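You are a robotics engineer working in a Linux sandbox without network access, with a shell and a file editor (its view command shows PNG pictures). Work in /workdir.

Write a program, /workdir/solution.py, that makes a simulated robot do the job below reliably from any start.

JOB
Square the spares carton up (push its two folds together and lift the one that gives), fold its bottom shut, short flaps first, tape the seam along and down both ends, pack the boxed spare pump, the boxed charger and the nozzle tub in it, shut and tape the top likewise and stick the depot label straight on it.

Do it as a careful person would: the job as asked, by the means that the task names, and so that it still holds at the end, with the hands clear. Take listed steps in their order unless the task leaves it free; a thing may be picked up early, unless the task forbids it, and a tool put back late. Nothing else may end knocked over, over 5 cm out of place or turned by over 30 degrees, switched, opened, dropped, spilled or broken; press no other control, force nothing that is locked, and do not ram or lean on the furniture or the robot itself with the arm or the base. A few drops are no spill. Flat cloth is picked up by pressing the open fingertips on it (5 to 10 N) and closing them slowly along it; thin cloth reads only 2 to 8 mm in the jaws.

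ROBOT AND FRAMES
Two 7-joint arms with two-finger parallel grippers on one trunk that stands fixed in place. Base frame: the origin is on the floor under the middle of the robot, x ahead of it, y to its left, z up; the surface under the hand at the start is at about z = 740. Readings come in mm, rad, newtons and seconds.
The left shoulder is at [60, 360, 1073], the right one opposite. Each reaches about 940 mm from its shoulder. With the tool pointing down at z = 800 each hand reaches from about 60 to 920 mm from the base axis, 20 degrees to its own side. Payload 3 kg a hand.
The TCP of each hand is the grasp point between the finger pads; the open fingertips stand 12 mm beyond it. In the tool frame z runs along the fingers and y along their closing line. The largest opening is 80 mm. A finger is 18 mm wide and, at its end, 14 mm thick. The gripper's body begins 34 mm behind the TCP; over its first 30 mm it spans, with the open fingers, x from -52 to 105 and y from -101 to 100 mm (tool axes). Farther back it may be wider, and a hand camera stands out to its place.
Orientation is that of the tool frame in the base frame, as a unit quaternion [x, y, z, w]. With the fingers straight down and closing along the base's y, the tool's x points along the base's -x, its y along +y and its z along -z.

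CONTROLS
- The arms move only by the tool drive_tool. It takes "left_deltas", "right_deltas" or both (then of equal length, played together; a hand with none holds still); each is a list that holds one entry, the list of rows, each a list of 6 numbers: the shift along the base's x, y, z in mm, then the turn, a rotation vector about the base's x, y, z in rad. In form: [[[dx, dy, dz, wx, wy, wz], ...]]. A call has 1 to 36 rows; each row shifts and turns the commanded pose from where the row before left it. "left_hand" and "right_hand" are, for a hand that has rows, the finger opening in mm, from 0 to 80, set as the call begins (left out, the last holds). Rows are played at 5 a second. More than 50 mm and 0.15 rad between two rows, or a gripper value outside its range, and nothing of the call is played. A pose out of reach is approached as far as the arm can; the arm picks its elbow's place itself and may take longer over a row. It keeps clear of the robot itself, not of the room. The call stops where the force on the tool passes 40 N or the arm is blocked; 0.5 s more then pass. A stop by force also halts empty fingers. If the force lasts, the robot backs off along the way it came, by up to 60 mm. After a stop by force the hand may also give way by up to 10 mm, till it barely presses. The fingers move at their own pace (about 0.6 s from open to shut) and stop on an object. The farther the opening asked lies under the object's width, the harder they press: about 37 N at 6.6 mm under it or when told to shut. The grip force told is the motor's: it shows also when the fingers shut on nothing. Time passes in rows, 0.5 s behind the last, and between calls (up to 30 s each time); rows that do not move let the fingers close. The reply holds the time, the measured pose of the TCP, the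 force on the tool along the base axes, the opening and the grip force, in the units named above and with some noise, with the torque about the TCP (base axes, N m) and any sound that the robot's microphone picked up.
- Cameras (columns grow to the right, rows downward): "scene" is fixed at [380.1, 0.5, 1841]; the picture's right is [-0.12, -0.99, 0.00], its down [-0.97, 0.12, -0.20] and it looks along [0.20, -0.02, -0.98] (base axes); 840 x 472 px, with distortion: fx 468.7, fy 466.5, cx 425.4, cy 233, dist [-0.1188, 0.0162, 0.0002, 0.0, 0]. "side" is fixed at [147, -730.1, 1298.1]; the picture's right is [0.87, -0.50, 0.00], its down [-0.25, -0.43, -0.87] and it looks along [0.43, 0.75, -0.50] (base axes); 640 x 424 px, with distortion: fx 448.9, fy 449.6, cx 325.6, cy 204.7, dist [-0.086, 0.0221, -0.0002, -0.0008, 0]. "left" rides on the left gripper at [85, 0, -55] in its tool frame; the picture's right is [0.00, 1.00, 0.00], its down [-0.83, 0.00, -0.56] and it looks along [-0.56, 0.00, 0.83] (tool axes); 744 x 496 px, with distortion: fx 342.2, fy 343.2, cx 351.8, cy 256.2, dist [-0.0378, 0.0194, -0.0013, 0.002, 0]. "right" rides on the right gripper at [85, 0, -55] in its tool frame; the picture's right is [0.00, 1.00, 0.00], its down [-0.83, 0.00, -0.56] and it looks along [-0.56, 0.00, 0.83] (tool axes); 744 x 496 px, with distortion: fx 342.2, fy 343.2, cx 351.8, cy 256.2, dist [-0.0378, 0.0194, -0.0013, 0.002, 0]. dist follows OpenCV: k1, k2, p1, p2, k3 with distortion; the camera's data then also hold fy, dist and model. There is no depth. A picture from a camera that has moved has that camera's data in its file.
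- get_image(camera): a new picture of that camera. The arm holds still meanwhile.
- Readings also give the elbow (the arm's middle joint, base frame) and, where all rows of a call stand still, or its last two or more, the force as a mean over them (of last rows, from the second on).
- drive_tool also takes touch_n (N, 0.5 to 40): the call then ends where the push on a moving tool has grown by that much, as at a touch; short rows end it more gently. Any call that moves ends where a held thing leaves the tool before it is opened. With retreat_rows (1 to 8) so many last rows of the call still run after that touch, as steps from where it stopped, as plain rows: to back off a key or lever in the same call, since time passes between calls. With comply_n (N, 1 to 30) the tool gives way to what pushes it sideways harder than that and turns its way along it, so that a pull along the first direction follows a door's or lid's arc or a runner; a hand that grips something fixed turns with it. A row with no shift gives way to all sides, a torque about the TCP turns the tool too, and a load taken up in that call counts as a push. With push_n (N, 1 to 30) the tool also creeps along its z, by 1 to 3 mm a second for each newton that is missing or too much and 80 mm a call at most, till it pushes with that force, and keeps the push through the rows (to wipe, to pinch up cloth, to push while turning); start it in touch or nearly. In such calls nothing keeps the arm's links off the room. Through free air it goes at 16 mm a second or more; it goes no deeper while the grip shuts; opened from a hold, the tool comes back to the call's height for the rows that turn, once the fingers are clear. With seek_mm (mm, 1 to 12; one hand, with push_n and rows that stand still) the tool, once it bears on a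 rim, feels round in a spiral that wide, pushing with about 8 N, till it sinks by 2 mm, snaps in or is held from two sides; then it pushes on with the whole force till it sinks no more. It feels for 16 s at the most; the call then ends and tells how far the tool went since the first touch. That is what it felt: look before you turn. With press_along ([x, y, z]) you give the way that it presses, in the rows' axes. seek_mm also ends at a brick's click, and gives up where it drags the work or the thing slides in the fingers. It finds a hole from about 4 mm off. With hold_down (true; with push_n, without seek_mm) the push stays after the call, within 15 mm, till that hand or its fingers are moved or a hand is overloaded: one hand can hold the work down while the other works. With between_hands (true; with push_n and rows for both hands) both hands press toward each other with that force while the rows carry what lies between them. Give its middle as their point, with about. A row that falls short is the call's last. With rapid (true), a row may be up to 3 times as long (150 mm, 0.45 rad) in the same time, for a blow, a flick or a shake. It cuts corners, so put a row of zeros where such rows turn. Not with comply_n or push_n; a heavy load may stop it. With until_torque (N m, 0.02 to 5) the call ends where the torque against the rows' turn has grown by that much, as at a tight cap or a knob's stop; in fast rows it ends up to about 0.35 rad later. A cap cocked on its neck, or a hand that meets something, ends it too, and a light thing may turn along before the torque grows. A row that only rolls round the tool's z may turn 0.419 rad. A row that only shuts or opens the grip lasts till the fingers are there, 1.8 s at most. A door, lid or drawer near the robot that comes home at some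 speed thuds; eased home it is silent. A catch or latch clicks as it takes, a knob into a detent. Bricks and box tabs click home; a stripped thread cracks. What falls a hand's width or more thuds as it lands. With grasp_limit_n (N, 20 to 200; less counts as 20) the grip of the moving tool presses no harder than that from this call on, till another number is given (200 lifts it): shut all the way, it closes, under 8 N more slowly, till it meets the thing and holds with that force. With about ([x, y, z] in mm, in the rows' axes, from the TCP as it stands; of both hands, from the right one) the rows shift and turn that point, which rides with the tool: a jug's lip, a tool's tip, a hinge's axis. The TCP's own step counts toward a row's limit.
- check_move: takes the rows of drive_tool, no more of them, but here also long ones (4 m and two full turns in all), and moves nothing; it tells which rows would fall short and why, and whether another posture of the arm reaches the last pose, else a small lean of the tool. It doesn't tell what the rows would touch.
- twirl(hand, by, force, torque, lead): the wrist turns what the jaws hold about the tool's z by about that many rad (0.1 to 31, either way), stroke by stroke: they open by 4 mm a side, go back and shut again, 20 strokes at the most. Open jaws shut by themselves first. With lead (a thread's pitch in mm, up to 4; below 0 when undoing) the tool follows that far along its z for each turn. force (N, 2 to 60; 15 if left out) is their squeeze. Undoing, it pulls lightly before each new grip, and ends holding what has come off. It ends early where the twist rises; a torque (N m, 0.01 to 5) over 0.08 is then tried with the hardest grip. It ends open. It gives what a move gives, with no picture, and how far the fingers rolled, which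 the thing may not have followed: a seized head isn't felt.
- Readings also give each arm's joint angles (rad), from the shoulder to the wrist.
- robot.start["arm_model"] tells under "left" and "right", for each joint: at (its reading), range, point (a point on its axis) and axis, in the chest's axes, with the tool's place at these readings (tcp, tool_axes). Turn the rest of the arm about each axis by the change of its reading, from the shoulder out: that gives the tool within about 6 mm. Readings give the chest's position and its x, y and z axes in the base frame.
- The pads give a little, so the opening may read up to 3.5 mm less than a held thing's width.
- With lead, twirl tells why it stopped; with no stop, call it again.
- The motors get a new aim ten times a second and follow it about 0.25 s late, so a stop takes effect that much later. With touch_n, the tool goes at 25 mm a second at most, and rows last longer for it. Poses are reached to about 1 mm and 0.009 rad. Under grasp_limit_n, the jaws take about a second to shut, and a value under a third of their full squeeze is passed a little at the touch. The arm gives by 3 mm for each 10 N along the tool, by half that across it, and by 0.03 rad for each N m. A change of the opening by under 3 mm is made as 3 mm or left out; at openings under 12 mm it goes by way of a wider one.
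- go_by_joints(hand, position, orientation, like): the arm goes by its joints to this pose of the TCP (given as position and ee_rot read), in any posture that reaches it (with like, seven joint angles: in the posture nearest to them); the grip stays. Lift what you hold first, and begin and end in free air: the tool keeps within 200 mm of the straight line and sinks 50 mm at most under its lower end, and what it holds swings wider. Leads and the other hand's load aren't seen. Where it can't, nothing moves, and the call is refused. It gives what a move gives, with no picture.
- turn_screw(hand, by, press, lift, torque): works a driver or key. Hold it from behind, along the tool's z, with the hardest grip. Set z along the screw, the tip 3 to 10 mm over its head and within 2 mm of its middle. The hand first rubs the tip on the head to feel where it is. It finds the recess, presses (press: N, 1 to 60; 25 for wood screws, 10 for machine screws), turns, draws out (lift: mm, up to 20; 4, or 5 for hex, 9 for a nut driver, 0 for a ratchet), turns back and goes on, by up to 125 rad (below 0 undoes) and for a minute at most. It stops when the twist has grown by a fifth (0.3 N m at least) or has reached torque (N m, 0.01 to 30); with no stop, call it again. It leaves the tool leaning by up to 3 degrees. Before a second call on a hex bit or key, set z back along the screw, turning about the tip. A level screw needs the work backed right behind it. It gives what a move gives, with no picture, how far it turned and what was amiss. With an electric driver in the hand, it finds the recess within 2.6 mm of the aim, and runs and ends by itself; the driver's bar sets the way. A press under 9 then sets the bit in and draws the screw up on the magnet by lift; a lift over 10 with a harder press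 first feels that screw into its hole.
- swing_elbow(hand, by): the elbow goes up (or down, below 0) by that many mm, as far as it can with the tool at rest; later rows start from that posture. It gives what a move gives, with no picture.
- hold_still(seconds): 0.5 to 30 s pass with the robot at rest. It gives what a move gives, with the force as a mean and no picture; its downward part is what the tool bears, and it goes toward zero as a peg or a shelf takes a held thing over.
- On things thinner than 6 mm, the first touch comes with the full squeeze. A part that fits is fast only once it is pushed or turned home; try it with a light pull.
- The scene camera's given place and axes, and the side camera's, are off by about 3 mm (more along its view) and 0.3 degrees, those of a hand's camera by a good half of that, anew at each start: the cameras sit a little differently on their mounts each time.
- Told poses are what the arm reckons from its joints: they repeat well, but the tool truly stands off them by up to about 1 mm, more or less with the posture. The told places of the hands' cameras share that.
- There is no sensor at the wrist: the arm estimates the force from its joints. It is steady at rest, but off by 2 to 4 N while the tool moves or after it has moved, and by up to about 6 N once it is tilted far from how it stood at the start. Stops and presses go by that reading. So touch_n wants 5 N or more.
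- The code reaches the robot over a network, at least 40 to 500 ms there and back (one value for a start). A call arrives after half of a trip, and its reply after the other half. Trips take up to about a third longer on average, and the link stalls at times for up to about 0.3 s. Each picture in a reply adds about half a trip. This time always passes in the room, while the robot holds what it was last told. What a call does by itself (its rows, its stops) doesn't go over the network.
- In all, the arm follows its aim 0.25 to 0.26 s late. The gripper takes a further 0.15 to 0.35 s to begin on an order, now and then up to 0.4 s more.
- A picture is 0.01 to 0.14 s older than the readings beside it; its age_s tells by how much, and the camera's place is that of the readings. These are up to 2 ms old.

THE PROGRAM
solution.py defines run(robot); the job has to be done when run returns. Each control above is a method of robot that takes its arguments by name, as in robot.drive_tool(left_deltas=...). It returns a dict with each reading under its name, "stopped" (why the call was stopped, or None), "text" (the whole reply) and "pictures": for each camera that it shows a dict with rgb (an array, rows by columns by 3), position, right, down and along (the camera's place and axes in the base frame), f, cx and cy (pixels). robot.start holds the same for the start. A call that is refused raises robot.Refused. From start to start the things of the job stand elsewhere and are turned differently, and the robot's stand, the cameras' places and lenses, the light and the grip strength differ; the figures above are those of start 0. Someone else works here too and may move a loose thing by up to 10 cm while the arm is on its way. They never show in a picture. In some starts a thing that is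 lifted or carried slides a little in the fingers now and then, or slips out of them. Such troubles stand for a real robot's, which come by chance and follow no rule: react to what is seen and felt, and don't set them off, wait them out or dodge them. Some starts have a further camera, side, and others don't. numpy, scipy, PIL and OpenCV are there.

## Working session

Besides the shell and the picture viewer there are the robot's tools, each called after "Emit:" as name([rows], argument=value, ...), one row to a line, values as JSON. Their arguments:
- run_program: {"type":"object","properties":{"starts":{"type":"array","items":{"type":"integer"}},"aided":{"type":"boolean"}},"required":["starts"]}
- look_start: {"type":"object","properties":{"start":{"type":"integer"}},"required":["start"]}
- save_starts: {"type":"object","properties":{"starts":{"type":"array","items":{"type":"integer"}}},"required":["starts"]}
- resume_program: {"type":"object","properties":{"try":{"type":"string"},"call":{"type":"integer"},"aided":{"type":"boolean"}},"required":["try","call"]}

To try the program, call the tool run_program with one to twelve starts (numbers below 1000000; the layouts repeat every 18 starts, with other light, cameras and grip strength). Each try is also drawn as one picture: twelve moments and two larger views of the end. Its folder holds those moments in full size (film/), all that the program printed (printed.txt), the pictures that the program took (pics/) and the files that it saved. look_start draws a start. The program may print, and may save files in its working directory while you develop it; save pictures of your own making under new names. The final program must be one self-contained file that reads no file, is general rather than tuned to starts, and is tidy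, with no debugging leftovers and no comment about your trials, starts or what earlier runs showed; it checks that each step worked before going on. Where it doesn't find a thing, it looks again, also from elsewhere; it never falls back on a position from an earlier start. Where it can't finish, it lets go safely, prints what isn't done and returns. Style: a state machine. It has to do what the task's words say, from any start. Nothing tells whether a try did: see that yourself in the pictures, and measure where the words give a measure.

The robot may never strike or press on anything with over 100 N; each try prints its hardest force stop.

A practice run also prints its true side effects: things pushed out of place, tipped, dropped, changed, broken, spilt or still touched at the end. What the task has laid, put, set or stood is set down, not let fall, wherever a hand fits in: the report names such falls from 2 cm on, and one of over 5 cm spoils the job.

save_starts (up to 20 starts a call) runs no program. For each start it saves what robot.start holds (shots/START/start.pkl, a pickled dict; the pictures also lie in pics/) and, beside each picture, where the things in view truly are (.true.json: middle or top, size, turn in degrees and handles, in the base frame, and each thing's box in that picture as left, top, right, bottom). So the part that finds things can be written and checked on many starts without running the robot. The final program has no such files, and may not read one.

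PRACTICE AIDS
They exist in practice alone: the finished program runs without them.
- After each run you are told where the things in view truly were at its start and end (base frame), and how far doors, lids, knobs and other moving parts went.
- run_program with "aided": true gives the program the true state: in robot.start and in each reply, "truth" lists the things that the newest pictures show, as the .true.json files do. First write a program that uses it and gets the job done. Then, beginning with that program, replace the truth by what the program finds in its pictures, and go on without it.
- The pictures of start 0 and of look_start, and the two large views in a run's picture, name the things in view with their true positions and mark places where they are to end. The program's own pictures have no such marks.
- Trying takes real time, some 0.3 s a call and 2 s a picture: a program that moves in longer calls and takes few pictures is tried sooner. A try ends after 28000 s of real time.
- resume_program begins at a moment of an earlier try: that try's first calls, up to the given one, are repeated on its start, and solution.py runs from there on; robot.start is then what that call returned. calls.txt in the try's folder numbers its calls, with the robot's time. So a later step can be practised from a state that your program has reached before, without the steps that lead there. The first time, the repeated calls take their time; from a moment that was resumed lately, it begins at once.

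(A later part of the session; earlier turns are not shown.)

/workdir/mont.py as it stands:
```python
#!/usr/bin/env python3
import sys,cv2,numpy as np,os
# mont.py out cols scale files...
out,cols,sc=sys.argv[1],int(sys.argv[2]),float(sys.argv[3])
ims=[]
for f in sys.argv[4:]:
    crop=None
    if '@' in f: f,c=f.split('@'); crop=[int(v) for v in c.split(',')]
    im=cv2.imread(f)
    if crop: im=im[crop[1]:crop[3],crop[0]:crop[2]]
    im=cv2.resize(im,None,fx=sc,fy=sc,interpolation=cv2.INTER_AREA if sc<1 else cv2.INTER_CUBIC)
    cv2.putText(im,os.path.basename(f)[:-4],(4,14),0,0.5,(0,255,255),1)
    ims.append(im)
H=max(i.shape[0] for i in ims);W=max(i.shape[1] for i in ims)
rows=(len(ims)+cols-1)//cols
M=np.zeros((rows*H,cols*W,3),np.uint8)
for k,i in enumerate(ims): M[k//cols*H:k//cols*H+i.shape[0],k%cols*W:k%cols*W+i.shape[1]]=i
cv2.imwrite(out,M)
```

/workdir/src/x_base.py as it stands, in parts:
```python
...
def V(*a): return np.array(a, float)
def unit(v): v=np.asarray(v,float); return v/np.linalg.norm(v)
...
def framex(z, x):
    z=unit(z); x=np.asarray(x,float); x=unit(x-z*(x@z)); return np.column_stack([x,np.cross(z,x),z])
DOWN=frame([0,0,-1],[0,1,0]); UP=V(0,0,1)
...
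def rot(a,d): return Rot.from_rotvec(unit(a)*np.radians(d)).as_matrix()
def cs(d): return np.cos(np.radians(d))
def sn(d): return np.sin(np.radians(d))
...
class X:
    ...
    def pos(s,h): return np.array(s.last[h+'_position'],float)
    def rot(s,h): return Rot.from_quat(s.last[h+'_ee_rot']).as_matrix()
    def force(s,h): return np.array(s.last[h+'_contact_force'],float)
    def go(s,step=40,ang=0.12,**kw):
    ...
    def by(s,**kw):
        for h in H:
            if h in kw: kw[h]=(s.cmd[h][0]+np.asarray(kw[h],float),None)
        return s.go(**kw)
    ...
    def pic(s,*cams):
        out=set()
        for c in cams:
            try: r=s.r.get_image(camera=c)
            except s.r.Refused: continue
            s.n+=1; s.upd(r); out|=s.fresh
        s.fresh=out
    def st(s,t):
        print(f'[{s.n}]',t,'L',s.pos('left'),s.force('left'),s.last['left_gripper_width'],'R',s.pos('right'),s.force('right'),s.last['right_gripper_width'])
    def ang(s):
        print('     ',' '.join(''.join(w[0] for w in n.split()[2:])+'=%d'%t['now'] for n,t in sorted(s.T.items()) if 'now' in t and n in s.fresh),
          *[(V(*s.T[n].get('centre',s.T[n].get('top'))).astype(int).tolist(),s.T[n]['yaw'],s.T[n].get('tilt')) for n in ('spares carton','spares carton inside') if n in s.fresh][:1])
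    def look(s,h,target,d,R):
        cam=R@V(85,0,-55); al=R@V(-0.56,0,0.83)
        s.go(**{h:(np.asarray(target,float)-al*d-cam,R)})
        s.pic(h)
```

Emit:
run_program(starts=[16], aided=true)

```text
start 16: the program ran to its end; ended at 46 s after 23 calls; force stops 0; side effects: none; picture: runs/009_start16/film.png
truly, at the start (base frame, mm): spares carton middle [610.0, -107.0, 742.0], turned -84.0 degrees; boxed spare pump middle [620.0, 175.0, 763.0], turned -1.0 degrees; spares carton inside top [566.0, -111.0, 828.0], turned -84.0 degrees; boxed charger middle [563.0, 286.0, 759.0], turned -125.0 degrees; nozzle tub middle [803.0, -146.0, 759.0], turned 87.0 degrees; depot label middle [767.0, 147.0, 815.0], turned -79.0 degrees; spares carton front bottom flap middle [517.0, -116.0, 742.0], turned to 0.0 degrees (shut 90.0, open 0.0); spares carton left bottom flap middle [517.0, -81.0, 749.0], turned to 0.0 degrees (shut 90.0, open 0.0); spares carton back bottom flap middle [533.0, -285.0, 752.0], turned to 0.0 degrees (shut 90.0, open 0.0); spares carton left wall middle [606.0, -72.0, 749.0], turned to 2.0 degrees (shut 90.0, open 0.0); spares carton back wall middle [627.0, -276.0, 752.0], turned to 178.0 degrees (shut 90.0, open 0.0); spares carton right bottom flap middle [541.0, -319.0, 745.0], turned to -0.0 degrees (shut 90.0, open 0.0); spares carton right wall middle [630.0, -311.0, 745.0], turned to 2.0 degrees (shut 90.0, open 0.0); label feeder middle [793.0, 152.0, 777.0], turned -79.0 degrees; spares carton left top flap middle [696.0, -63.0, 749.0], turned to 0.0 degrees (shut 90.0, open 0.0); spares carton front top flap middle [703.0, -97.0, 742.0], turned to 0.0 degrees (shut 90.0, open 0.0)
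truly, at the end (base frame, mm): spares carton middle [594.0, -17.0, 742.0], turned -81.0 degrees; boxed spare pump middle [620.0, 175.0, 763.0], turned -2.0 degrees; spares carton inside top [550.0, -24.0, 828.0], turned -81.0 degrees; boxed charger middle [563.0, 286.0, 759.0], turned -125.0 degrees; nozzle tub middle [803.0, -146.0, 759.0], turned 87.0 degrees; depot label middle [767.0, 147.0, 815.0], turned -79.0 degrees; spares carton right wall middle [625.0, -217.0, 765.0], turned to 16.0 degrees (shut 90.0, open 0.0); spares carton back wall middle [619.0, -179.0, 792.0], turned to 164.0 degrees (shut 90.0, open 0.0); spares carton right top flap middle [714.0, -203.0, 766.0], turned to 0.6 degrees (shut 90.0, open 0.0); spares carton right bottom flap middle [536.0, -231.0, 766.0], turned to 1.1 degrees (shut 90.0, open 0.0); spares carton back top flap middle [712.0, -164.0, 792.0], turned to 0.3 degrees (shut 90.0, open 0.0); spares carton back bottom flap middle [526.0, -193.0, 793.0], turned to -0.3 degrees (shut 90.0, open 0.0); red tape gun middle [691.0, -466.0, 769.0], turned -12.0 degrees; spares carton left wall middle [588.0, 21.0, 769.0], turned to 16.0 degrees (shut 90.0, open 0.0); spares carton front top flap middle [687.0, -3.0, 742.0], turned to 0.7 degrees (shut 90.0, open 0.0); spares carton front bottom flap middle [501.0, -32.0, 742.0], turned to 0.6 degrees (shut 90.0, open 0.0)
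truly, parts that move: spares carton front bottom flap turns from 90 (shut) to 0 (open) degrees: 0 at the start, 0 to 0.6 on the way, 0.6 at the end; spares carton left bottom flap turns from 90 (shut) to 0 (open) degrees: 0 at the start, 0 to 0.2 on the way, 0.2 at the end; spares carton back bottom flap turns from 90 (shut) to 0 (open) degrees: 0 at the start, -0.3 to 0 on the way, -0.3 at the end; spares carton left wall turns from 90 (shut) to 0 (open) degrees: 2 at the start, 2 to 70.4 on the way, 16 at the end; spares carton back wall turns from 90 (shut) to 0 (open) degrees: 178 at the start, 109.6 to 178 on the way, 164 at the end; spares carton right bottom flap turns from 90 (shut) to 0 (open) degrees: -0 at the start, -0 to 1.1 on the way, 1.1 at the end; spares carton right wall turns from 90 (shut) to 0 (open) degrees: 2 at the start, 2 to 70.4 on the way, 16 at the end; spares carton left top flap turns from 90 (shut) to 0 (open) degrees: 0 at the start, -0.1 to 0 on the way, -0.1 at the end
[10] 40 L [596.2  27.8 752.4] [-0.3  6.3 -1.5] 40.0 R [ 635.9 -359.4  860.8] [ 0.3 -7.   2.9] 40.0
      bbf=0 btf=0 bw=139 ftf=0 lbf=0 ltf=0 lw=40 rbf=0 rtf=0 rw=40 ([608, -102, 742], -84.0, 0)
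[13] 50 L [596.9  27.5 760.6] [-1.8  0.9  7.2] 40.0 R [ 632.8 -346.6  870.2] [ 0.8 -6.1  2.1] 40.0
      bbf=0 btf=0 bw=129 ftf=0 lbf=0 ltf=0 lw=51 rbf=0 rtf=0 rw=51 ([608, -104, 747], -84.0, 3)
[14] 60 L [597.1  27.2 760.6] [-0.5  0.5  6.8] 40.0 R [ 630.7 -320.9  886.2] [ 0.6 -3.2 -0.7] 40.0
      bbf=0 btf=0 bw=117 ftf=0 lbf=0 ltf=0 lw=62 rbf=0 rtf=0 rw=62 ([608, -105, 747], -84.0, 3)
[15] 68 L [597.3  27.1 760.7] [-0.8  0.   6.5] 40.0 R [ 627.8 -300.3  896.4] [-0.8 -3.  -0.9] 40.0
      bbf=0 btf=0 bw=109 ftf=0 lbf=0 ltf=0 lw=70 rbf=0 rtf=0 rw=70 ([608, -106, 748], -84.0, 3)
      bbf=0 btf=0 bw=164 ltf=0 lw=16 rbf=1 rtf=0 rw=16 ([594, -17, 742], -81.0, 0)
      bbf=0 btf=0 bw=164 fbf=0 ftf=0 ltf=0 lw=16 rbf=1 rtf=0 rw=16 ([594, -17, 742], -81.0, 0)
      bbf=0 btf=0 bw=164 fbf=0 ftf=0 ltf=0 lw=16 rbf=1 rtf=0 rw=16 ([594, -17, 742], -81.0, 0)
[19] 110 L [573.5 222.3 990.8] [ 1.3  0.6 -1.7] 40.0 R [605.9 -97.  897. ] [-0.2 -1.5  1.3] 40.0
      bbf=0 btf=0 bw=164 fbf=0 ftf=0 lbf=0 ltf=0 lw=16 rbf=1 rw=16 ([594, -17, 742], -81.0, 0)
[20] 125 L [573.5 222.5 990.8] [ 1.2  0.9 -1.4] 40.0 R [600.2 -61.5 880.3] [-0.5 -3.6  0.1] 40.0
      bbf=0 btf=0 bw=164 fbf=0 ftf=0 lbf=0 ltf=0 lw=16 rbf=1 rw=16 ([594, -17, 742], -81.0, 0)
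[21] 140 L [573.4 222.5 990.9] [ 1.3  0.9 -1.2] 40.0 R [596.4 -32.4 853.9] [-2.2 -0.2 -0.5] 40.0
      bbf=0 btf=0 bw=164 fbf=0 ftf=0 lbf=0 ltf=0 lw=16 rtf=0 rw=16 ([594, -17, 742], -81.0, 0)
[22] back L [573.5 222.6 990.9] [ 1.6  1.  -1.2] 40.0 R [ 636.9 -292.5  824. ] [-0.6  0.1 -0.5] 40.0
      bbf=0 btf=0 bw=164 fbf=0 ftf=0 lw=16 rbf=1 rtf=0 rw=16 ([594, -17, 742], -81.0, 0)
      bbf=0 btf=0 bw=164 fbf=0 ftf=0 lw=16 rbf=1 rtf=0 rw=16 ([594, -17, 742], -81.0, 0)
```

```bash
cd /workdir; head -3 runs/008_start16/printed.txt; ls runs/009_start16/film; ./mont.py tmp/a.png 3 1 runs/009_start16/film/0[4-9]*.png; python3 -c "
import cv2;print(cv2.imread('tmp/a.png').shape)"
```

```text
[3] down L [596.3  36.9 765.8] [-0.5 -3.4 16. ] 40.0 R [ 642.9 -420.5  757.9] [-4.7  0.6  5.4] 40.0
[5] push L [596.3  25.  759.9] [-0.8 -3.6  7.8] 40.0 R [ 639.5 -396.2  755.2] [-0.3 -0.8 -1.9] 40.0
[6] push L [596.3  25.  759.9] [-0.6 -3.5  7.4] 40.0 R [ 639.8 -392.3  755.5] [-0.7 -2.1 -1.4] 40.0
00_0s.png
01_5s.png
02_5s.png
03_11s.png
04_18s.png
05_24s.png
06_24s.png
07_32s.png
08_37s.png
09_45s.png
10_45s.png
11_46s.png
(800, 1920, 3)
```

View /workdir/tmp/a.png

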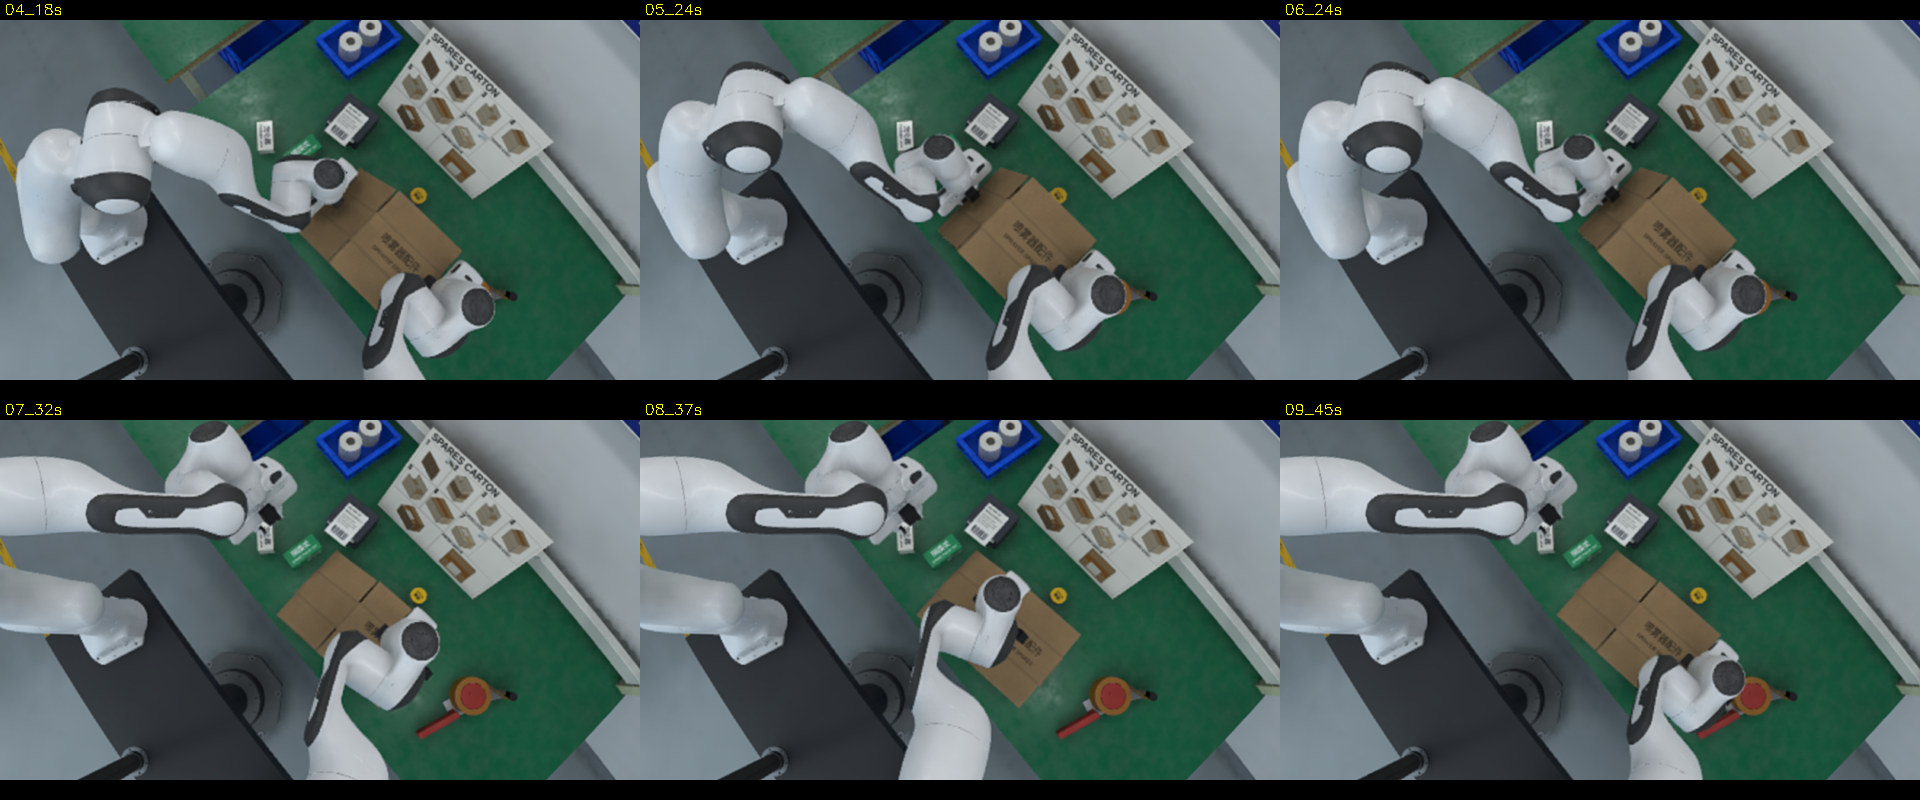

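```bash
cd /workdir; cat >> src/x_base.py <<'EOF'
    def fr(s):
        c=s.T['spares carton']; O=V(*c['centre'][:2],740)
        u=V(cs(c['yaw']),sn(c['yaw']),0); w=np.cross(UP,u)
        return u,w,lambda a,b,z:O+u*a+w*b+UP*z
def at(p,R,tip): return (p-R@np.asarray(tip,float),R)
import builtins
_log=open('log.txt','w')
def print(*a): builtins.print(*a,file=_log,flush=True)
EOF
cat src/x_base.py - > solution.py <<'EOF'
def run(robot):
    x=X(robot)
    u,w,P=x.fr()
    def RR(l): return framex(-UP*cs(l)-u*sn(l),-w)
    tip=V(0,-40,12)
    x.go(left=(P(-140,0,150),framex(-UP,-u)),right=at(P(305,0,150),RR(12),tip),left_hand=40,right_hand=80)
    x.go(left=(P(-140,0,50),None),right=at(P(305,0,40),RR(12),tip))
    x.go(left=(P(-140,0,13.5),None),right=at(P(305,0,5),RR(12),tip),step=10); x.st('down')
    x.go(left=(P(-131,0,13.5),None),right=at(P(286,0,5),RR(12),tip),step=5)
    for k in range(10):
        x.by(right=-u*4); x.st('push')
        if x.force('right')@u>18: break
    p0=x.cmd['right'][0]
    def arc0(t): return p0+u*(-170*(cs(2)-cs(t))+min(1,(t-2)/40)*16)+UP*170*(sn(t)-sn(2))
    x.go(right=[(arc0(t),None) for t in (5,10,20,30,40)],step=8); x.st(40); x.pic('side'); x.ang()
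    u,w,P=x.fr()
    def arc(t,dz=0,l=15):
        return at(P(120+170*cs(t)+2-20*sn(l),0,7+170*sn(t)-80*sn(l)+dz),RR(l),tip)
    def stop(t): return P(min(-131,-120-3.5/sn(t)+52*cs(t)/sn(t)-52),0,13.5)
    for t in (50,60,70,80,90):
        x.go(right=arc(t,3 if t<75 else 0),left=(stop(t),None),step=8); x.st(t); x.ang()
    for k in range(8):
        if x.force('right')[2]>8: break
        x.by(right=-UP*2); x.st('press'); x.ang()
    x.go(left=[(P(-190,0,60),None),(P(-220,0,120),None),(P(-330,0,250),None)]); x.st('free'); x.pic('side','scene'); x.ang()
    for n,t in x.T.items():
        if 'carton' in n and n in x.fresh: print(t)
EOF
```

```text
(no output)
```

Emit:
run_program(starts=[7], aided=true)

```text
start 7: the program ran to its end; ended at 31 s after 26 calls; force stops 1, the hardest at 43 N; side effects: none; picture: runs/010_start7/film.png
truly, at the start (base frame, mm): spares carton middle [585.0, -116.0, 742.0], turned -102.0 degrees; boxed spare pump middle [533.0, 88.0, 763.0], turned 69.0 degrees; spares carton inside top [542.0, -106.0, 828.0], turned -102.0 degrees; boxed charger middle [553.0, 234.0, 759.0], turned 150.0 degrees; nozzle tub middle [822.0, -265.0, 759.0], turned 65.0 degrees; depot label middle [712.0, 200.0, 815.0], turned -108.0 degrees; spares carton back bottom flap middle [458.0, -262.0, 752.0], turned to 0.0 degrees (shut 90.0, open 0.0); spares carton back wall middle [549.0, -282.0, 752.0], turned to 178.0 degrees (shut 90.0, open 0.0); spares carton front bottom flap middle [493.0, -96.0, 742.0], turned to 0.0 degrees (shut 90.0, open 0.0); spares carton left bottom flap middle [505.0, -62.0, 749.0], turned to 0.0 degrees (shut 90.0, open 0.0); spares carton back top flap middle [641.0, -302.0, 752.0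], turned to 0.0 degrees (shut 90.0, open 0.0); spares carton left wall middle [593.0, -81.0, 749.0], turned to 2.0 degrees (shut 90.0, open 0.0); label feeder middle [736.0, 192.0, 777.0], turned -108.0 degrees; spares carton front top flap middle [677.0, -135.0, 742.0], turned to 0.0 degrees (shut 90.0, open 0.0); spares carton left top flap middle [681.0, -100.0, 749.0], turned to 0.0 degrees (shut 90.0, open 0.0); red tape gun middle [654.0, -548.0, 769.0], turned 16.0 degrees
truly, at the end (base frame, mm): spares carton middle [591.0, -93.0, 742.0], turned -102.0 degrees; boxed spare pump middle [533.0, 102.0, 763.0], turned 75.0 degrees; spares carton inside top [548.0, -84.0, 828.0], turned -102.0 degrees; boxed charger middle [553.0, 234.0, 759.0], turned 150.0 degrees; nozzle tub middle [822.0, -265.0, 759.0], turned 65.0 degrees; depot label middle [712.0, 200.0, 815.0], turned -108.0 degrees; spares carton back wall middle [556.0, -259.0, 752.0], turned to 178.0 degrees (shut 90.0, open 0.0); spares carton back bottom flap middle [464.0, -240.0, 751.0], turned to 0.3 degrees (shut 90.0, open 0.0); spares carton back top flap middle [648.0, -279.0, 751.0], turned to 0.3 degrees (shut 90.0, open 0.0); spares carton left wall middle [599.0, -59.0, 749.0], turned to 2.0 degrees (shut 90.0, open 0.0); spares carton front bottom flap middle [499.0, -74.0, 742.0], turned to 0.0 degrees (shut 90.0, open 0.0); spares carton front top flap middle [683.0, -113.0, 742.0], turned to 0.1 degrees (shut 90.0, open 0.0); spares carton left bottom flap middle [511.0, -40.0, 748.0], turned to 0.3 degrees (shut 90.0, open 0.0); spares carton left top flap middle [687.0, -78.0, 748.0], turned to 0.2 degrees (shut 90.0, open 0.0); label feeder middle [736.0, 192.0, 777.0], turned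 -108.0 degrees; label roll middle [958.0, 305.0, 778.0], turned -91.0 degrees
truly, parts that move: spares carton back bottom flap turns from 90 (shut) to 0 (open) degrees: 0 at the start, 0 to 0.3 on the way, 0.3 at the end; spares carton back wall turns from 90 (shut) to 0 (open) degrees: 178 at the start, 177.9 to 178 on the way, 178 at the end; spares carton front bottom flap turns from 90 (shut) to 0 (open) degrees: 0 at the start, 0 to 0 on the way, 0 at the end; spares carton left bottom flap turns from 90 (shut) to 0 (open) degrees: 0 at the start, 0 to 0.3 on the way, 0.3 at the end; spares carton back top flap turns from 90 (shut) to 0 (open) degrees: 0 at the start, 0 to 0.3 on the way, 0.3 at the end; spares carton left wall turns from 90 (shut) to 0 (open) degrees: 2 at the start, 2 to 2.1 on the way, 2 at the end; spares carton front top flap turns from 90 (shut) to 0 (open) degrees: 0 at the start, 0 to 0.1 on the way, 0.1 at the end; spares carton left top flap turns from 90 (shut) to 0 (open) degrees: 0 at the start, 0 to 0.2 on the way, 0.2 at the end
```

```bash
cd /workdir; R=$(ls -d runs/* | tail -1); ls $R; cat $R/log.txt | cut -c1-220;  ./mont.py tmp/a.png 2 1 $(ls $R/pics/*side.png | tail -2)
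```

```text
calls.txt
film
film.png
log.txt
pics
printed.txt
solution.py
[3] down L [613.9  21.4 753.9] [0.5 0.3 1.5] 40.0 R [ 529.5 -378.4  764.7] [ 0.  -0.9  2.1] 80.0
[5] push L [612.4  14.7 754. ] [1.6 6.2 0.7] 40.0 R [ 534.4 -358.7  764.2] [-1.  -8.7  0.7] 80.0
[6] push L [613.   16.7 753.8] [1.9 9.1 1.6] 40.0 R [ 534.8 -356.5  764.3] [ -2.3 -12.    0.6] 80.0
[7] push L [613.7  18.8 753.9] [ 3.2 13.   2.4] 40.0 R [ 535.8 -354.   764.5] [ -3.1 -15.5   0.7] 80.0
[8] push L [614.7  20.7 753.9] [ 3.8 16.3  2.2] 39.8 R [ 536.3 -351.6  764.4] [ -4.4 -19.4   2.1] 80.0
[9] 40 L [615.5  24.5 753.4] [ 4.  23.7  2.8] 40.2 R [ 541.4 -332.9  871.4] [ -5.5 -31.8   8.7] 80.0
      bbf=0 btf=0 bw=177 fbf=0 ftf=0 lbf=0 ltf=0 lw=2 ([589, -98, 774], -102.0, 15)
  STOP 11 stopped in row 4 (right hand): the force on the tool passed its limit at 43 N (the readings are from after the stop); the commanded pose is now the me
[11] 50 L [618.5  34.1 753.5] [0.1 1.3 0.8] 40.0 R [ 544.9 -320.1  877. ] [-1.1 -2.1  1.3] 80.0
      bbf=0 btf=0 bw=178 fbf=0 ftf=0 lbf=0 ltf=0 lw=2 ([591, -93, 742], -102.0, 0)
[12] 60 L [619.5  44.3 753.2] [-0.4  0.1  1.1] 40.0 R [ 555.1 -262.   899.6] [-0.8 -2.3  1.2] 80.0
      bbf=0 btf=0 bw=178 fbf=0 ftf=0 lbf=0 ltf=0 lw=2 ([591, -93, 742], -102.0, 0)
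[13] 70 L [620.9  54.8 753.3] [-1.7 -0.1  0.8] 40.0 R [ 561.2 -236.   911.5] [-0.6 -1.6  0.6] 80.0
      bbf=0 btf=0 bw=178 fbf=0 ftf=0 lbf=0 ltf=0 lw=2 ([591, -93, 742], -102.0, 0)
[14] 80 L [623.6  64.2 753.4] [-2.1 -0.2  0.2] 40.0 R [ 566.3 -207.5  916.1] [-0.7 -1.9  0. ] 80.0
      bbf=0 btf=0 bw=178 fbf=0 ftf=0 lbf=0 ltf=0 lw=2 ([591, -93, 742], -102.0, 0)
[15] 90 L [625.8  72.3 753.3] [-2.1 -0.5 -0.5] 40.0 R [ 572.2 -179.2  919. ] [-0.3 -1.8  1.5] 80.0
      bbf=0 btf=0 bw=178 fbf=0 ftf=0 lbf=0 ltf=0 lw=2 ([591, -93, 742], -102.0, 0)
[16] press L [625.8  72.2 753.1] [-2.  -0.4 -0.7] 40.0 R [ 572.1 -179.   917. ] [-0.9 -0.5  1.6] 80.0
      bbf=0 btf=0 bw=178 fbf=0 ftf=0 lbf=0 ltf=0 lw=2 ([591, -93, 742], -102.0, 0)
[17] press L [625.8  72.3 753.1] [-2.2 -0.4 -0.7] 40.0 R [ 572.3 -179.   914.7] [-1.2 -1.2  1.2] 80.0
      bbf=0 btf=0 bw=178 fbf=0 ftf=0 lbf=0 ltf=0 lw=2 ([591, -93, 742], -102.0, 0)
[18] press L [625.8  72.3 753.1] [-2.1 -0.5 -0.7] 40.0 R [ 572. -179.  913.] [-0.8 -1.4  2.1] 80.0
      bbf=0 btf=0 bw=178 fbf=0 ftf=0 lbf=0 ltf=0 lw=2 ([591, -93, 742], -102.0, 0)
[19] press L [625.7  72.3 753.1] [-2.3 -0.5 -0.7] 40.0 R [ 572.1 -179.   910.7] [-0.2 -1.1  2.5] 80.0
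      bbf=0 btf=0 bw=178 fbf=0 ftf=0 lbf=0 ltf=0 lw=2 ([591, -93, 742], -102.0, 0)
[20] press L [625.7  72.3 753.2] [-2.1 -0.5 -0.7] 40.0 R [ 572.3 -179.   908.8] [-1.  -0.9  2.9] 80.0
      bbf=0 btf=0 bw=178 fbf=0 ftf=0 lbf=0 ltf=0 lw=2 ([591, -93, 742], -102.0, 0)
[21] press L [625.8  72.3 753.1] [-2.2 -0.4 -0.7] 40.0 R [ 572.4 -178.9  906.7] [-1.2 -0.5  2.4] 80.0
      bbf=0 btf=0 bw=178 fbf=0 ftf=0 lbf=0 ltf=0 lw=2 ([591, -93, 742], -102.0, 0)
[22] press L [625.8  72.3 753.1] [-2.2 -0.4 -0.7] 40.0 R [ 572.2 -178.9  904.8] [-1.  -1.   2.5] 80.0
      bbf=0 btf=0 bw=178 fbf=0 ftf=0 lbf=0 ltf=0 lw=2 ([591, -93, 742], -102.0, 0)
[23] press L [625.7  72.3 753.2] [-2.2 -0.4 -0.6] 40.0 R [ 572.1 -178.8  902.6] [-1.2 -0.5  1.5] 80.0
      bbf=0 btf=0 bw=178 fbf=0 ftf=0 lbf=0 ltf=0 lw=2 ([591, -93, 742], -102.0, 0)
[24] free L [657.3 224.5 989.4] [-0.4  0.  -0.7] 40.0 R [ 572.6 -178.8  902.6] [-2.1 -1.3  0.6] 80.0
      bbf=0 btf=0 bw=178 fbf=0 ftf=0 lbf=0 ltf=0 lw=2 ([591, -93, 742], -102.0, 0)
{'name': 'spares carton', 'centre': [591.0, -93.0, 742.0], 'size': [240.0, 101.0, 4.0], 'yaw': -102.0, 'tilt': 0, 'foot_top_z': [740.0, 743.0]}
{'name': 'spares carton inside', 'top': [548.0, -84.0, 828.0], 'size': [228.0, 158.0], 'yaw': -102.0}
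{'name': 'spares carton back bottom flap', 'centre': [464.0, -240.0, 751.0], 'handles': [[422.0, -271.0, 751.0]], 'moves': 'turns', 'axis': [-0.21, -0.98, 0.0], 'pivot': [506.0, -249.0, 752.0], 'now': 0.3, 'shut_open': [
{'name': 'spares carton back wall', 'centre': [556.0, -259.0, 752.0], 'moves': 'turns', 'axis': [-0.98, 0.21, 0.0], 'pivot': [531.0, -377.0, 750.0], 'now': 178.0, 'shut_open': [90.0, 0.0]}
{'name': 'spares carton front bottom flap', 'centre': [499.0, -74.0, 742.0], 'handles': [[474.0, -28.0, 742.0]], 'moves': 'turns', 'axis': [0.21, 0.98, 0.0], 'pivot': [542.0, -83.0, 742.0], 'now': 0.0, 'shut_open': [90.0
{'name': 'spares carton left bottom flap', 'centre': [511.0, -40.0, 748.0], 'handles': [[471.0, -60.0, 749.0]], 'moves': 'turns', 'axis': [-0.21, -0.98, 0.03], 'pivot': [553.0, -49.0, 749.0], 'now': 0.3, 'shut_open': [90
{'name': 'spares carton back top flap', 'centre': [648.0, -279.0, 751.0], 'handles': [[682.0, -286.0, 751.0]], 'moves': 'turns', 'axis': [0.21, 0.98, 0.0], 'pivot': [605.0, -270.0, 752.0], 'now': 0.3, 'shut_open': [90.0,
{'name': 'spares carton left wall', 'centre': [599.0, -59.0, 749.0], 'moves': 'turns', 'axis': [-0.98, 0.21, 0.0], 'pivot': [581.0, -142.0, 750.0], 'now': 2.0, 'shut_open': [90.0, 0.0]}
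{'name': 'spares carton front top flap', 'centre': [683.0, -113.0, 742.0], 'handles': [[717.0, -120.0, 742.0]], 'moves': 'turns', 'axis': [-0.21, -0.98, 0.0], 'pivot': [641.0, -104.0, 742.0], 'now': 0.1, 'shut_open': [90
{'name': 'spares carton left top flap', 'centre': [687.0, -78.0, 748.0], 'handles': [[721.0, -85.0, 748.0]], 'moves': 'turns', 'axis': [0.21, 0.98, -0.03], 'pivot': [644.0, -69.0, 749.0], 'now': 0.2, 'shut_open': [90.0, 
```

View /workdir/tmp/a.png

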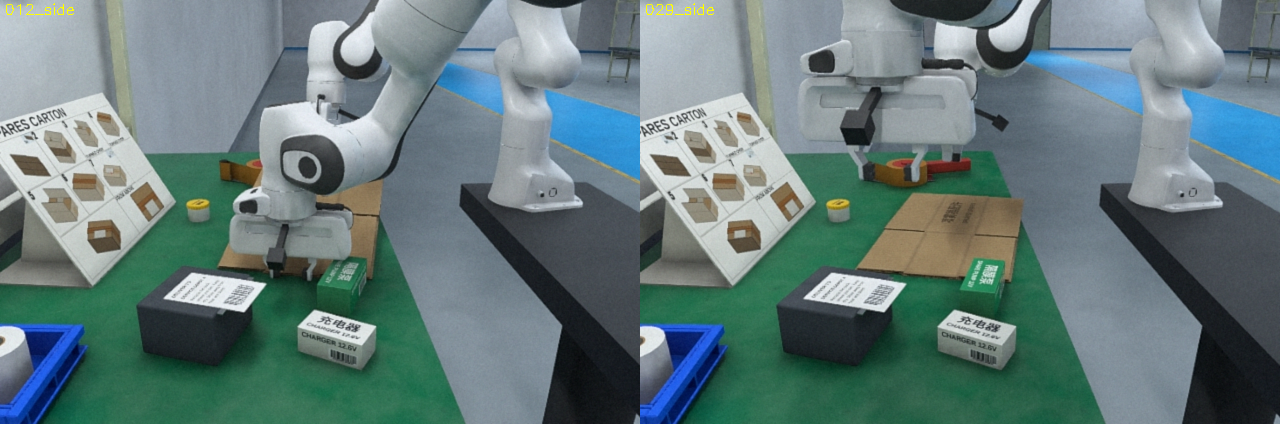

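```bash
cd /workdir; cat src/x_base.py - > solution.py <<'EOF'
def run(robot):
    x=X(robot)
    u,w,P=x.fr()
    x.go(left=(P(-250,0,250),framex(-UP,-u)),right=(P(290,-150,200),framex(-UP*cs(35)+w*sn(35),-w)))
    x.look('right',P(290,-135,8),135,framex(-UP*cs(50)+w*sn(50),-w))
    x.look('right',P(100,-135,8),135,framex(-UP*cs(50)+w*sn(50),-w))
    x.by(right=UP*60)
    x.look('right',P(-120,-135,18),165,framex(-UP*cs(45)+w*sn(45),-w))
    x.by(right=UP*150)
    x.go(right=(P(310,0,150),framex(-UP,u)),left=(P(-140,0,150),None),left_hand=40,right_hand=40)
    x.pic('side','scene')
    for (ll,lr,F) in [(0,0,10),(0,0,20),(0,-8,10),(0,-8,20),(5,0,10),(5,-8,10),(-8,-8,10),(-8,0,10),(5,-8,5),(0,5,20),(0,-20,10)]:
        u,w,P=x.fr()
        RL=framex(-UP*cs(ll)+u*sn(ll),-u); RR=framex(-UP*cs(lr)-u*sn(lr),u); t=V(-9,0,12)
        zl=1+max(0,18*sn(ll)); zr=3+max(0,18*sn(lr))
        x.go(left=[at(P(-128,0,20),RL,t),at(P(-128,0,zl),RL,t)],right=[at(P(298,0,20),RR,t),at(P(298,0,zr),RR,t)],step=20)
        x.go(left=at(P(-121+F*0.45,0,zl),RL,t),right=at(P(292-F*0.45,0,zr),RR,t),step=4); x.st((ll,lr,F))
        x.by(right=UP*8,step=4); x.ang()
        x.by(right=UP*12,step=4); x.ang()
        x.by(right=-UP*20,step=8)
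        x.go(left=at(P(-128,0,zl),RL,t),right=at(P(298,0,zr),RR,t),step=8)
EOF
```

```text
(no output)
```

Emit:
run_program(starts=[7], aided=true)

```text
start 7: the program ran to its end; ended at 89 s after 78 calls; force stops 2, the hardest at 40 N; side effects: none; picture: runs/011_start7/film.png
truly, at the start (base frame, mm): spares carton middle [585.0, -116.0, 742.0], turned -102.0 degrees; boxed spare pump middle [533.0, 88.0, 763.0], turned 69.0 degrees; spares carton inside top [542.0, -106.0, 828.0], turned -102.0 degrees; boxed charger middle [553.0, 234.0, 759.0], turned 150.0 degrees; nozzle tub middle [822.0, -265.0, 759.0], turned 65.0 degrees; depot label middle [712.0, 200.0, 815.0], turned -108.0 degrees; spares carton back bottom flap middle [458.0, -262.0, 752.0], turned to 0.0 degrees (shut 90.0, open 0.0); spares carton back wall middle [549.0, -282.0, 752.0], turned to 178.0 degrees (shut 90.0, open 0.0); spares carton front bottom flap middle [493.0, -96.0, 742.0], turned to 0.0 degrees (shut 90.0, open 0.0); spares carton left bottom flap middle [505.0, -62.0, 749.0], turned to 0.0 degrees (shut 90.0, open 0.0); spares carton back top flap middle [641.0, -302.0, 752.0], turned to 0.0 degrees (shut 90.0, open 0.0); spares carton left wall middle [593.0, -81.0, 749.0], turned to 2.0 degrees (shut 90.0, open 0.0); label feeder middle [736.0, 192.0, 777.0], turned -108.0 degrees; spares carton front top flap middle [677.0, -135.0, 742.0], turned to 0.0 degrees (shut 90.0, open 0.0); spares carton left top flap middle [681.0, -100.0, 749.0], turned to 0.0 degrees (shut 90.0, open 0.0); red tape gun middle [654.0, -548.0, 769.0], turned 16.0 degrees
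truly, at the end (base frame, mm): spares carton middle [585.0, -115.0, 742.0], turned -102.0 degrees; boxed spare pump middle [533.0, 88.0, 763.0], turned 69.0 degrees; spares carton inside top [542.0, -106.0, 828.0], turned -102.0 degrees; boxed charger middle [553.0, 234.0, 759.0], turned 150.0 degrees; nozzle tub middle [822.0, -265.0, 759.0], turned 65.0 degrees; depot label middle [712.0, 200.0, 815.0], turned -108.0 degrees; spares carton right wall middle [542.0, -316.0, 745.0], turned to 2.0 degrees (shut 90.0, open 0.0); spares carton left wall middle [593.0, -81.0, 749.0], turned to 2.0 degrees (shut 90.0, open 0.0); spares carton right top flap middle [630.0, -335.0, 745.0], turned to 0.2 degrees (shut 90.0, open 0.0); spares carton back wall middle [550.0, -282.0, 752.0], turned to 178.0 degrees (shut 90.0, open 0.0); spares carton right bottom flap middle [454.0, -297.0, 745.0], turned to 0.3 degrees (shut 90.0, open 0.0); spares carton left bottom flap middle [505.0, -62.0, 749.0], turned to 0.1 degrees (shut 90.0, open 0.0); spares carton left top flap middle [681.0, -100.0, 749.0], turned to 0.1 degrees (shut 90.0, open 0.0); spares carton back top flap middle [641.0, -301.0, 751.0], turned to 0.2 degrees (shut 90.0, open 0.0); spares carton back bottom flap middle [458.0, -262.0, 752.0], turned to 0.0 degrees (shut 90.0, open 0.0); spares carton front bottom flap middle [493.0, -96.0, 742.0], turned to 0.0 degrees (shut 90.0, open 0.0)
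truly, parts that move: spares carton back bottom flap turns from 90 (shut) to 0 (open) degrees: 0 at the start, 0 to 0 on the way, 0 at the end; spares carton back wall turns from 90 (shut) to 0 (open) degrees: 178 at the start, 178 to 178 on the way, 178 at the end; spares carton front bottom flap turns from 90 (shut) to 0 (open) degrees: 0 at the start, 0 to 0 on the way, 0 at the end; spares carton left bottom flap turns from 90 (shut) to 0 (open) degrees: 0 at the start, 0 to 0.1 on the way, 0.1 at the end; spares carton back top flap turns from 90 (shut) to 0 (open) degrees: 0 at the start, 0 to 0.2 on the way, 0.2 at the end; spares carton left wall turns from 90 (shut) to 0 (open) degrees: 2 at the start, 2 to 2 on the way, 2 at the end; spares carton front top flap turns from 90 (shut) to 0 (open) degrees: 0 at the start, 0 to 0.1 on the way, 0 at the end; spares carton left top flap turns from 90 (shut) to 0 (open) degrees: 0 at the start, 0 to 0.1 on the way, 0.1 at the end
```

```bash
cd /workdir; R=$(ls -d runs/* | tail -1); cat $R/log.txt | sed 's/[a-z][bt]f=[-0-9]* //g' | cut -c1-220;  ./mont.py tmp/a.png 2 2.5 $(for f in $(ls $R/pics/*right.png | tail -3); do echo $f@180,170,530,340; done)
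```

```text
  OFF 1 left 28.6 0.35 [0.157, 0.244, 0.206, 1.929, -0.063, 0.974, -1.035]
  OFF 1 right 43.1 0.14 [0.52, -0.656, -0.695, 3.032, -1.304, 0.422, 1.166]
  OFF 2 right 173.1 0.39 [0.518, -0.656, -0.693, 3.033, -1.3, 0.422, 1.162]
  OFF 4 right 150.0 0.26 [0.822, -0.36, -0.757, 2.937, -1.963, 0.396, 2.073]
  OFF 7 right 256.5 0.13 [1.559, -0.565, -1.117, 2.875, -1.765, 0.84, 2.079]
[14] (0, 0, 10) L [612.4  10.  753.1] [-0.3  8.9  4.8] 40.0 R [ 523.  -408.   754.6] [-1.7 -5.5  2.2] 40.0
      bw=178 lw=2 ([584, -116, 744], -102.0, 1)
      bw=178 lw=2 ([584, -116, 747], -102.0, 3)
  STOP 19 stopped in row 2 (left hand): the force on the tool passed its limit at 40 N (the readings are from after the stop); the commanded pose is now the mea
[20] (0, 0, 20) L [610.7   9.4 753.2] [ 1.2 14.2  2.6] 40.0 R [ 521.  -407.7  754.7] [ -5.7 -15.8   1. ] 40.2
      bw=178 lw=2 ([584, -116, 744], -102.0, 1)
      bw=178 lw=2 ([584, -116, 747], -102.0, 3)
[26] (0, -8, 10) L [611.6  10.8 753.2] [1.6 8.3 2.1] 40.0 R [ 521.6 -406.1  756.5] [-2.8 -8.5  1.7] 40.2
      bw=178 lw=2 ([585, -115, 744], -102.0, 1)
      bw=178 lw=2 ([585, -115, 747], -102.0, 3)
[32] (0, -8, 20) L [613.8  11.4 753.2] [ 2.9 15.3  4. ] 40.0 R [ 523.3 -404.8  755.9] [ -3.3 -16.7   2.8] 40.0
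      bw=178 lw=2 ([586, -114, 744], -102.0, 1)
      bw=178 lw=2 ([586, -114, 748], -102.0, 2)
[38] (5, 0, 10) L [613.2  12.7 753.5] [-0.1  6.   1.1] 40.0 R [ 523.2 -405.6  755.2] [-1.8 -6.7  1.7] 40.0
      bw=178 lw=2 ([586, -114, 744], -102.0, 1)
      bw=178 lw=2 ([585, -114, 747], -102.0, 3)
[44] (5, -8, 10) L [614.1  14.7 753.7] [0.1 8.3 2.4] 40.0 R [ 524.1 -403.1  755.3] [-3.7 -7.4  2.1] 40.0
      bw=178 lw=2 ([586, -112, 744], -102.0, 1)
      bw=178 lw=2 ([586, -112, 748], -102.0, 3)
  STOP 49 stopped in row 3 (left hand): the force on the tool passed its limit at 40 N (the readings are from after the stop); the commanded pose is now the mea
[50] (-8, -8, 10) L [613.   12.8 754.7] [0.9 8.3 1.5] 40.0 R [ 523.9 -403.2  756.1] [-3.3 -8.4  2.4] 40.0
      bw=178 lw=2 ([586, -112, 744], -102.0, 1)
      bw=178 lw=2 ([586, -112, 747], -102.0, 3)
[56] (-8, 0, 10) L [612.6  12.2 754.3] [0.8 7.1 1.5] 40.0 R [ 523.7 -404.4  755.3] [-2.4 -7.   1.5] 40.0
      bw=178 lw=2 ([586, -112, 744], -102.0, 1)
      bw=178 lw=2 ([586, -113, 747], -102.0, 3)
[62] (5, -8, 5) L [613.6  13.9 753.9] [0.  2.5 0. ] 40.0 R [ 524.9 -404.3  756.3] [-1.2 -3.8  1.4] 40.0
      bw=178 lw=2 ([587, -113, 744], -102.0, 1)
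      bw=178 lw=2 ([587, -114, 743], -102.0, 1)
[68] (0, 5, 20) L [613.3   8.5 753.3] [ 1.9 13.4  1.5] 40.0 R [ 523.7 -409.6  755.6] [ -3.3 -14.4   3.3] 40.0
      bw=178 lw=2 ([585, -116, 744], -102.0, 1)
      bw=178 lw=2 ([585, -116, 747], -102.0, 3)
[74] (0, -20, 10) L [613.   10.4 753. ] [0.4 8.  1.2] 40.0 R [ 523.7 -405.8  757.4] [-1.8 -9.4  3.6] 40.0
      bw=178 lw=2 ([586, -115, 744], -102.0, 1)
      bw=178 lw=2 ([585, -115, 747], -102.0, 3)
```

View /workdir/tmp/a.png

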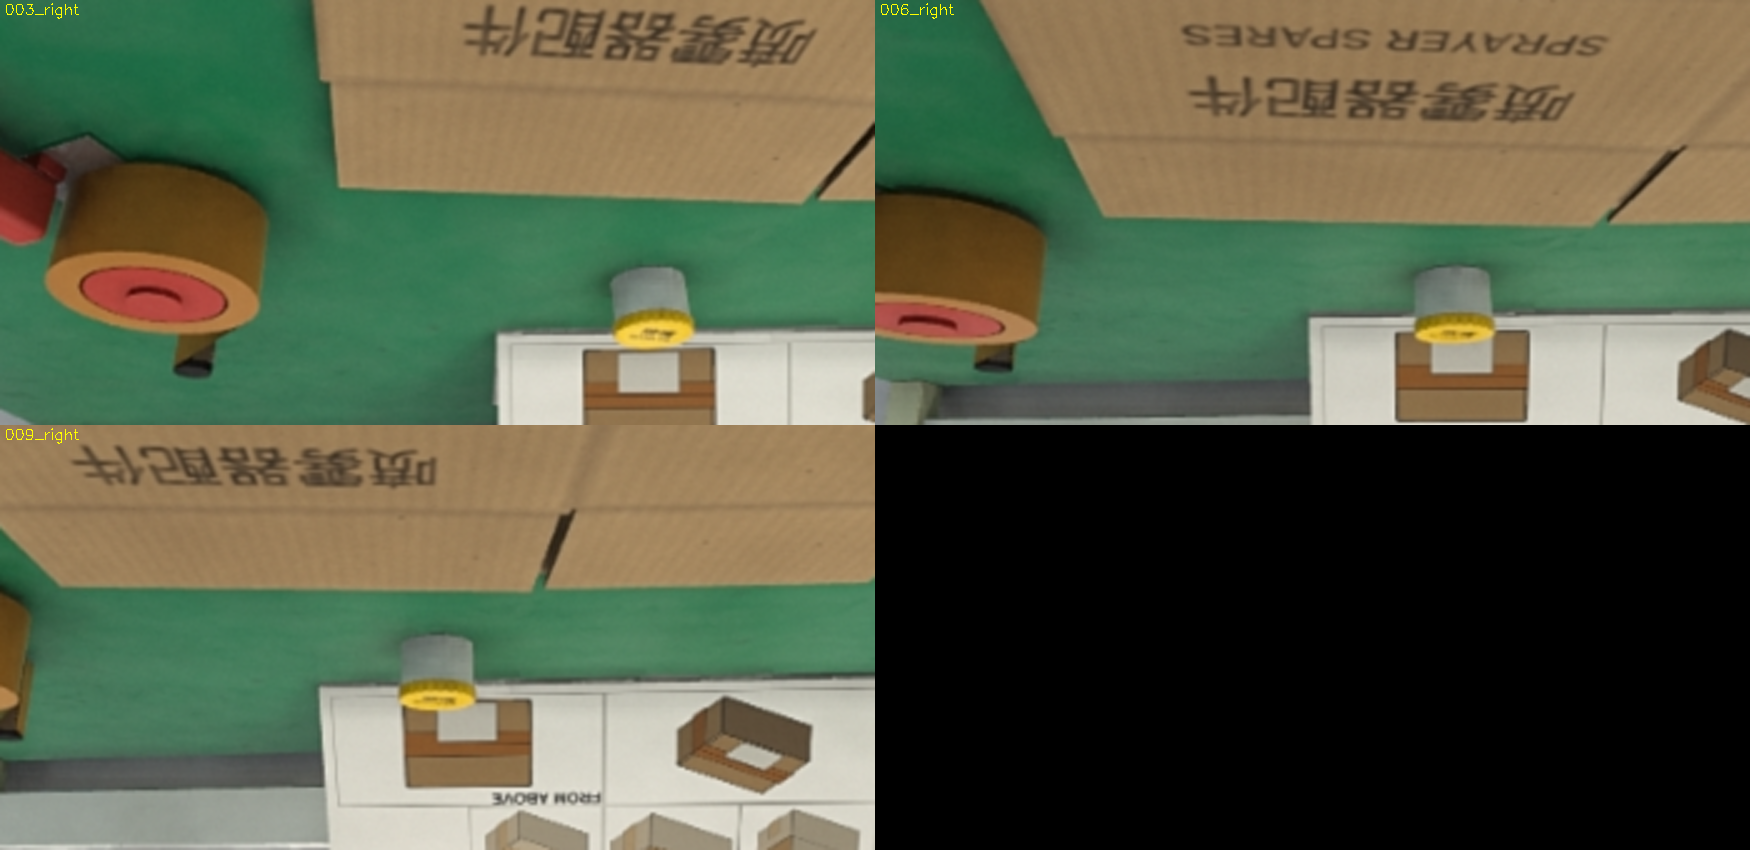

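```bash
cd /workdir; cat src/x_base.py - > solution.py <<'EOF'
def run(robot):
    x=X(robot)
    u,w,P=x.fr()
    x.go(right=(P(310,0,250),framex(-UP,u)),left=(P(-140,0,250),framex(-UP,-u)),left_hand=40,right_hand=40,ang=0.08)
    x.pic('side','scene')
    def th():
        return [t['now'] if 'back' not in n else 180-t['now'] for n,t in x.T.items() if 'wall' in n and n in x.fresh][0]
    for (ll,lr) in [(0,0),(0,-10),(0,-25),(7,0),(7,-15),(-12,0),(-12,-15),(0,6)]:
        u,w,P=x.fr()
        RL=framex(-UP*cs(ll)+u*sn(ll),-u); RR=framex(-UP*cs(lr)-u*sn(lr),u); t=V(-9,0,12)
        zl=2+max(0,18*sn(ll)); zr=3+max(0,18*sn(lr)); F=10
        x.go(left=[at(P(-128,0,20),RL,t)],right=[at(P(298,0,20),RR,t)],step=20)
        x.go(left=[at(P(-128,0,zl),RL,t),at(P(-121+F*0.45,0,zl),RL,t)],right=[at(P(298,0,zr),RR,t),at(P(292-F*0.45,0,zr),RR,t),at(P(292-F*0.45,0,zr+10),RR,t)],step=4)
        for k in range(12):
            x.by(right=-u*1.5,left=u*1.5)
            if th()>2.5 or x.force('right')@u>33: break
        print((ll,lr),k,round(x.force('left')@u),round(x.force('right')@u),th(),(x.pos('right')+x.rot('right')@t-x.pos('left')-x.rot('left')@t)@u, x.pos('left')[2]); x.ang()
        x.by(right=-UP*10,step=8)
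        x.go(left=at(P(-128,0,zl+2),RL,t),right=at(P(298,0,zr),RR,t),step=8)
    x.go(right=(P(310,0,250),framex(-UP,u)),left=(P(-140,0,250),framex(-UP,-u)),left_hand=80,right_hand=80)
    x.go(left=(V(500,400,1050),DOWN),right=(P(0,0,250),DOWN),ang=0.08)
    u,w,P=x.fr()
    x.look('right',P(-120,-135,50),135,framex(-UP*cs(30)+w*sn(30),-w))
    x.look('right',P(-120,-135,6),115,framex(-UP*cs(30)+w*sn(30),-w))
    x.by(right=UP*150)
    x.go(right=(P(330,0,200),framex(-UP,u)),ang=0.08)
    x.look('right',P(290,-50,25),90,framex(-UP*cs(25)-u*sn(25),u))
    x.look('right',P(290,-50,25),90,framex(-UP*cs(25)+unit(w-u)*sn(25),u-w))
EOF
```

```text
(no output)
```

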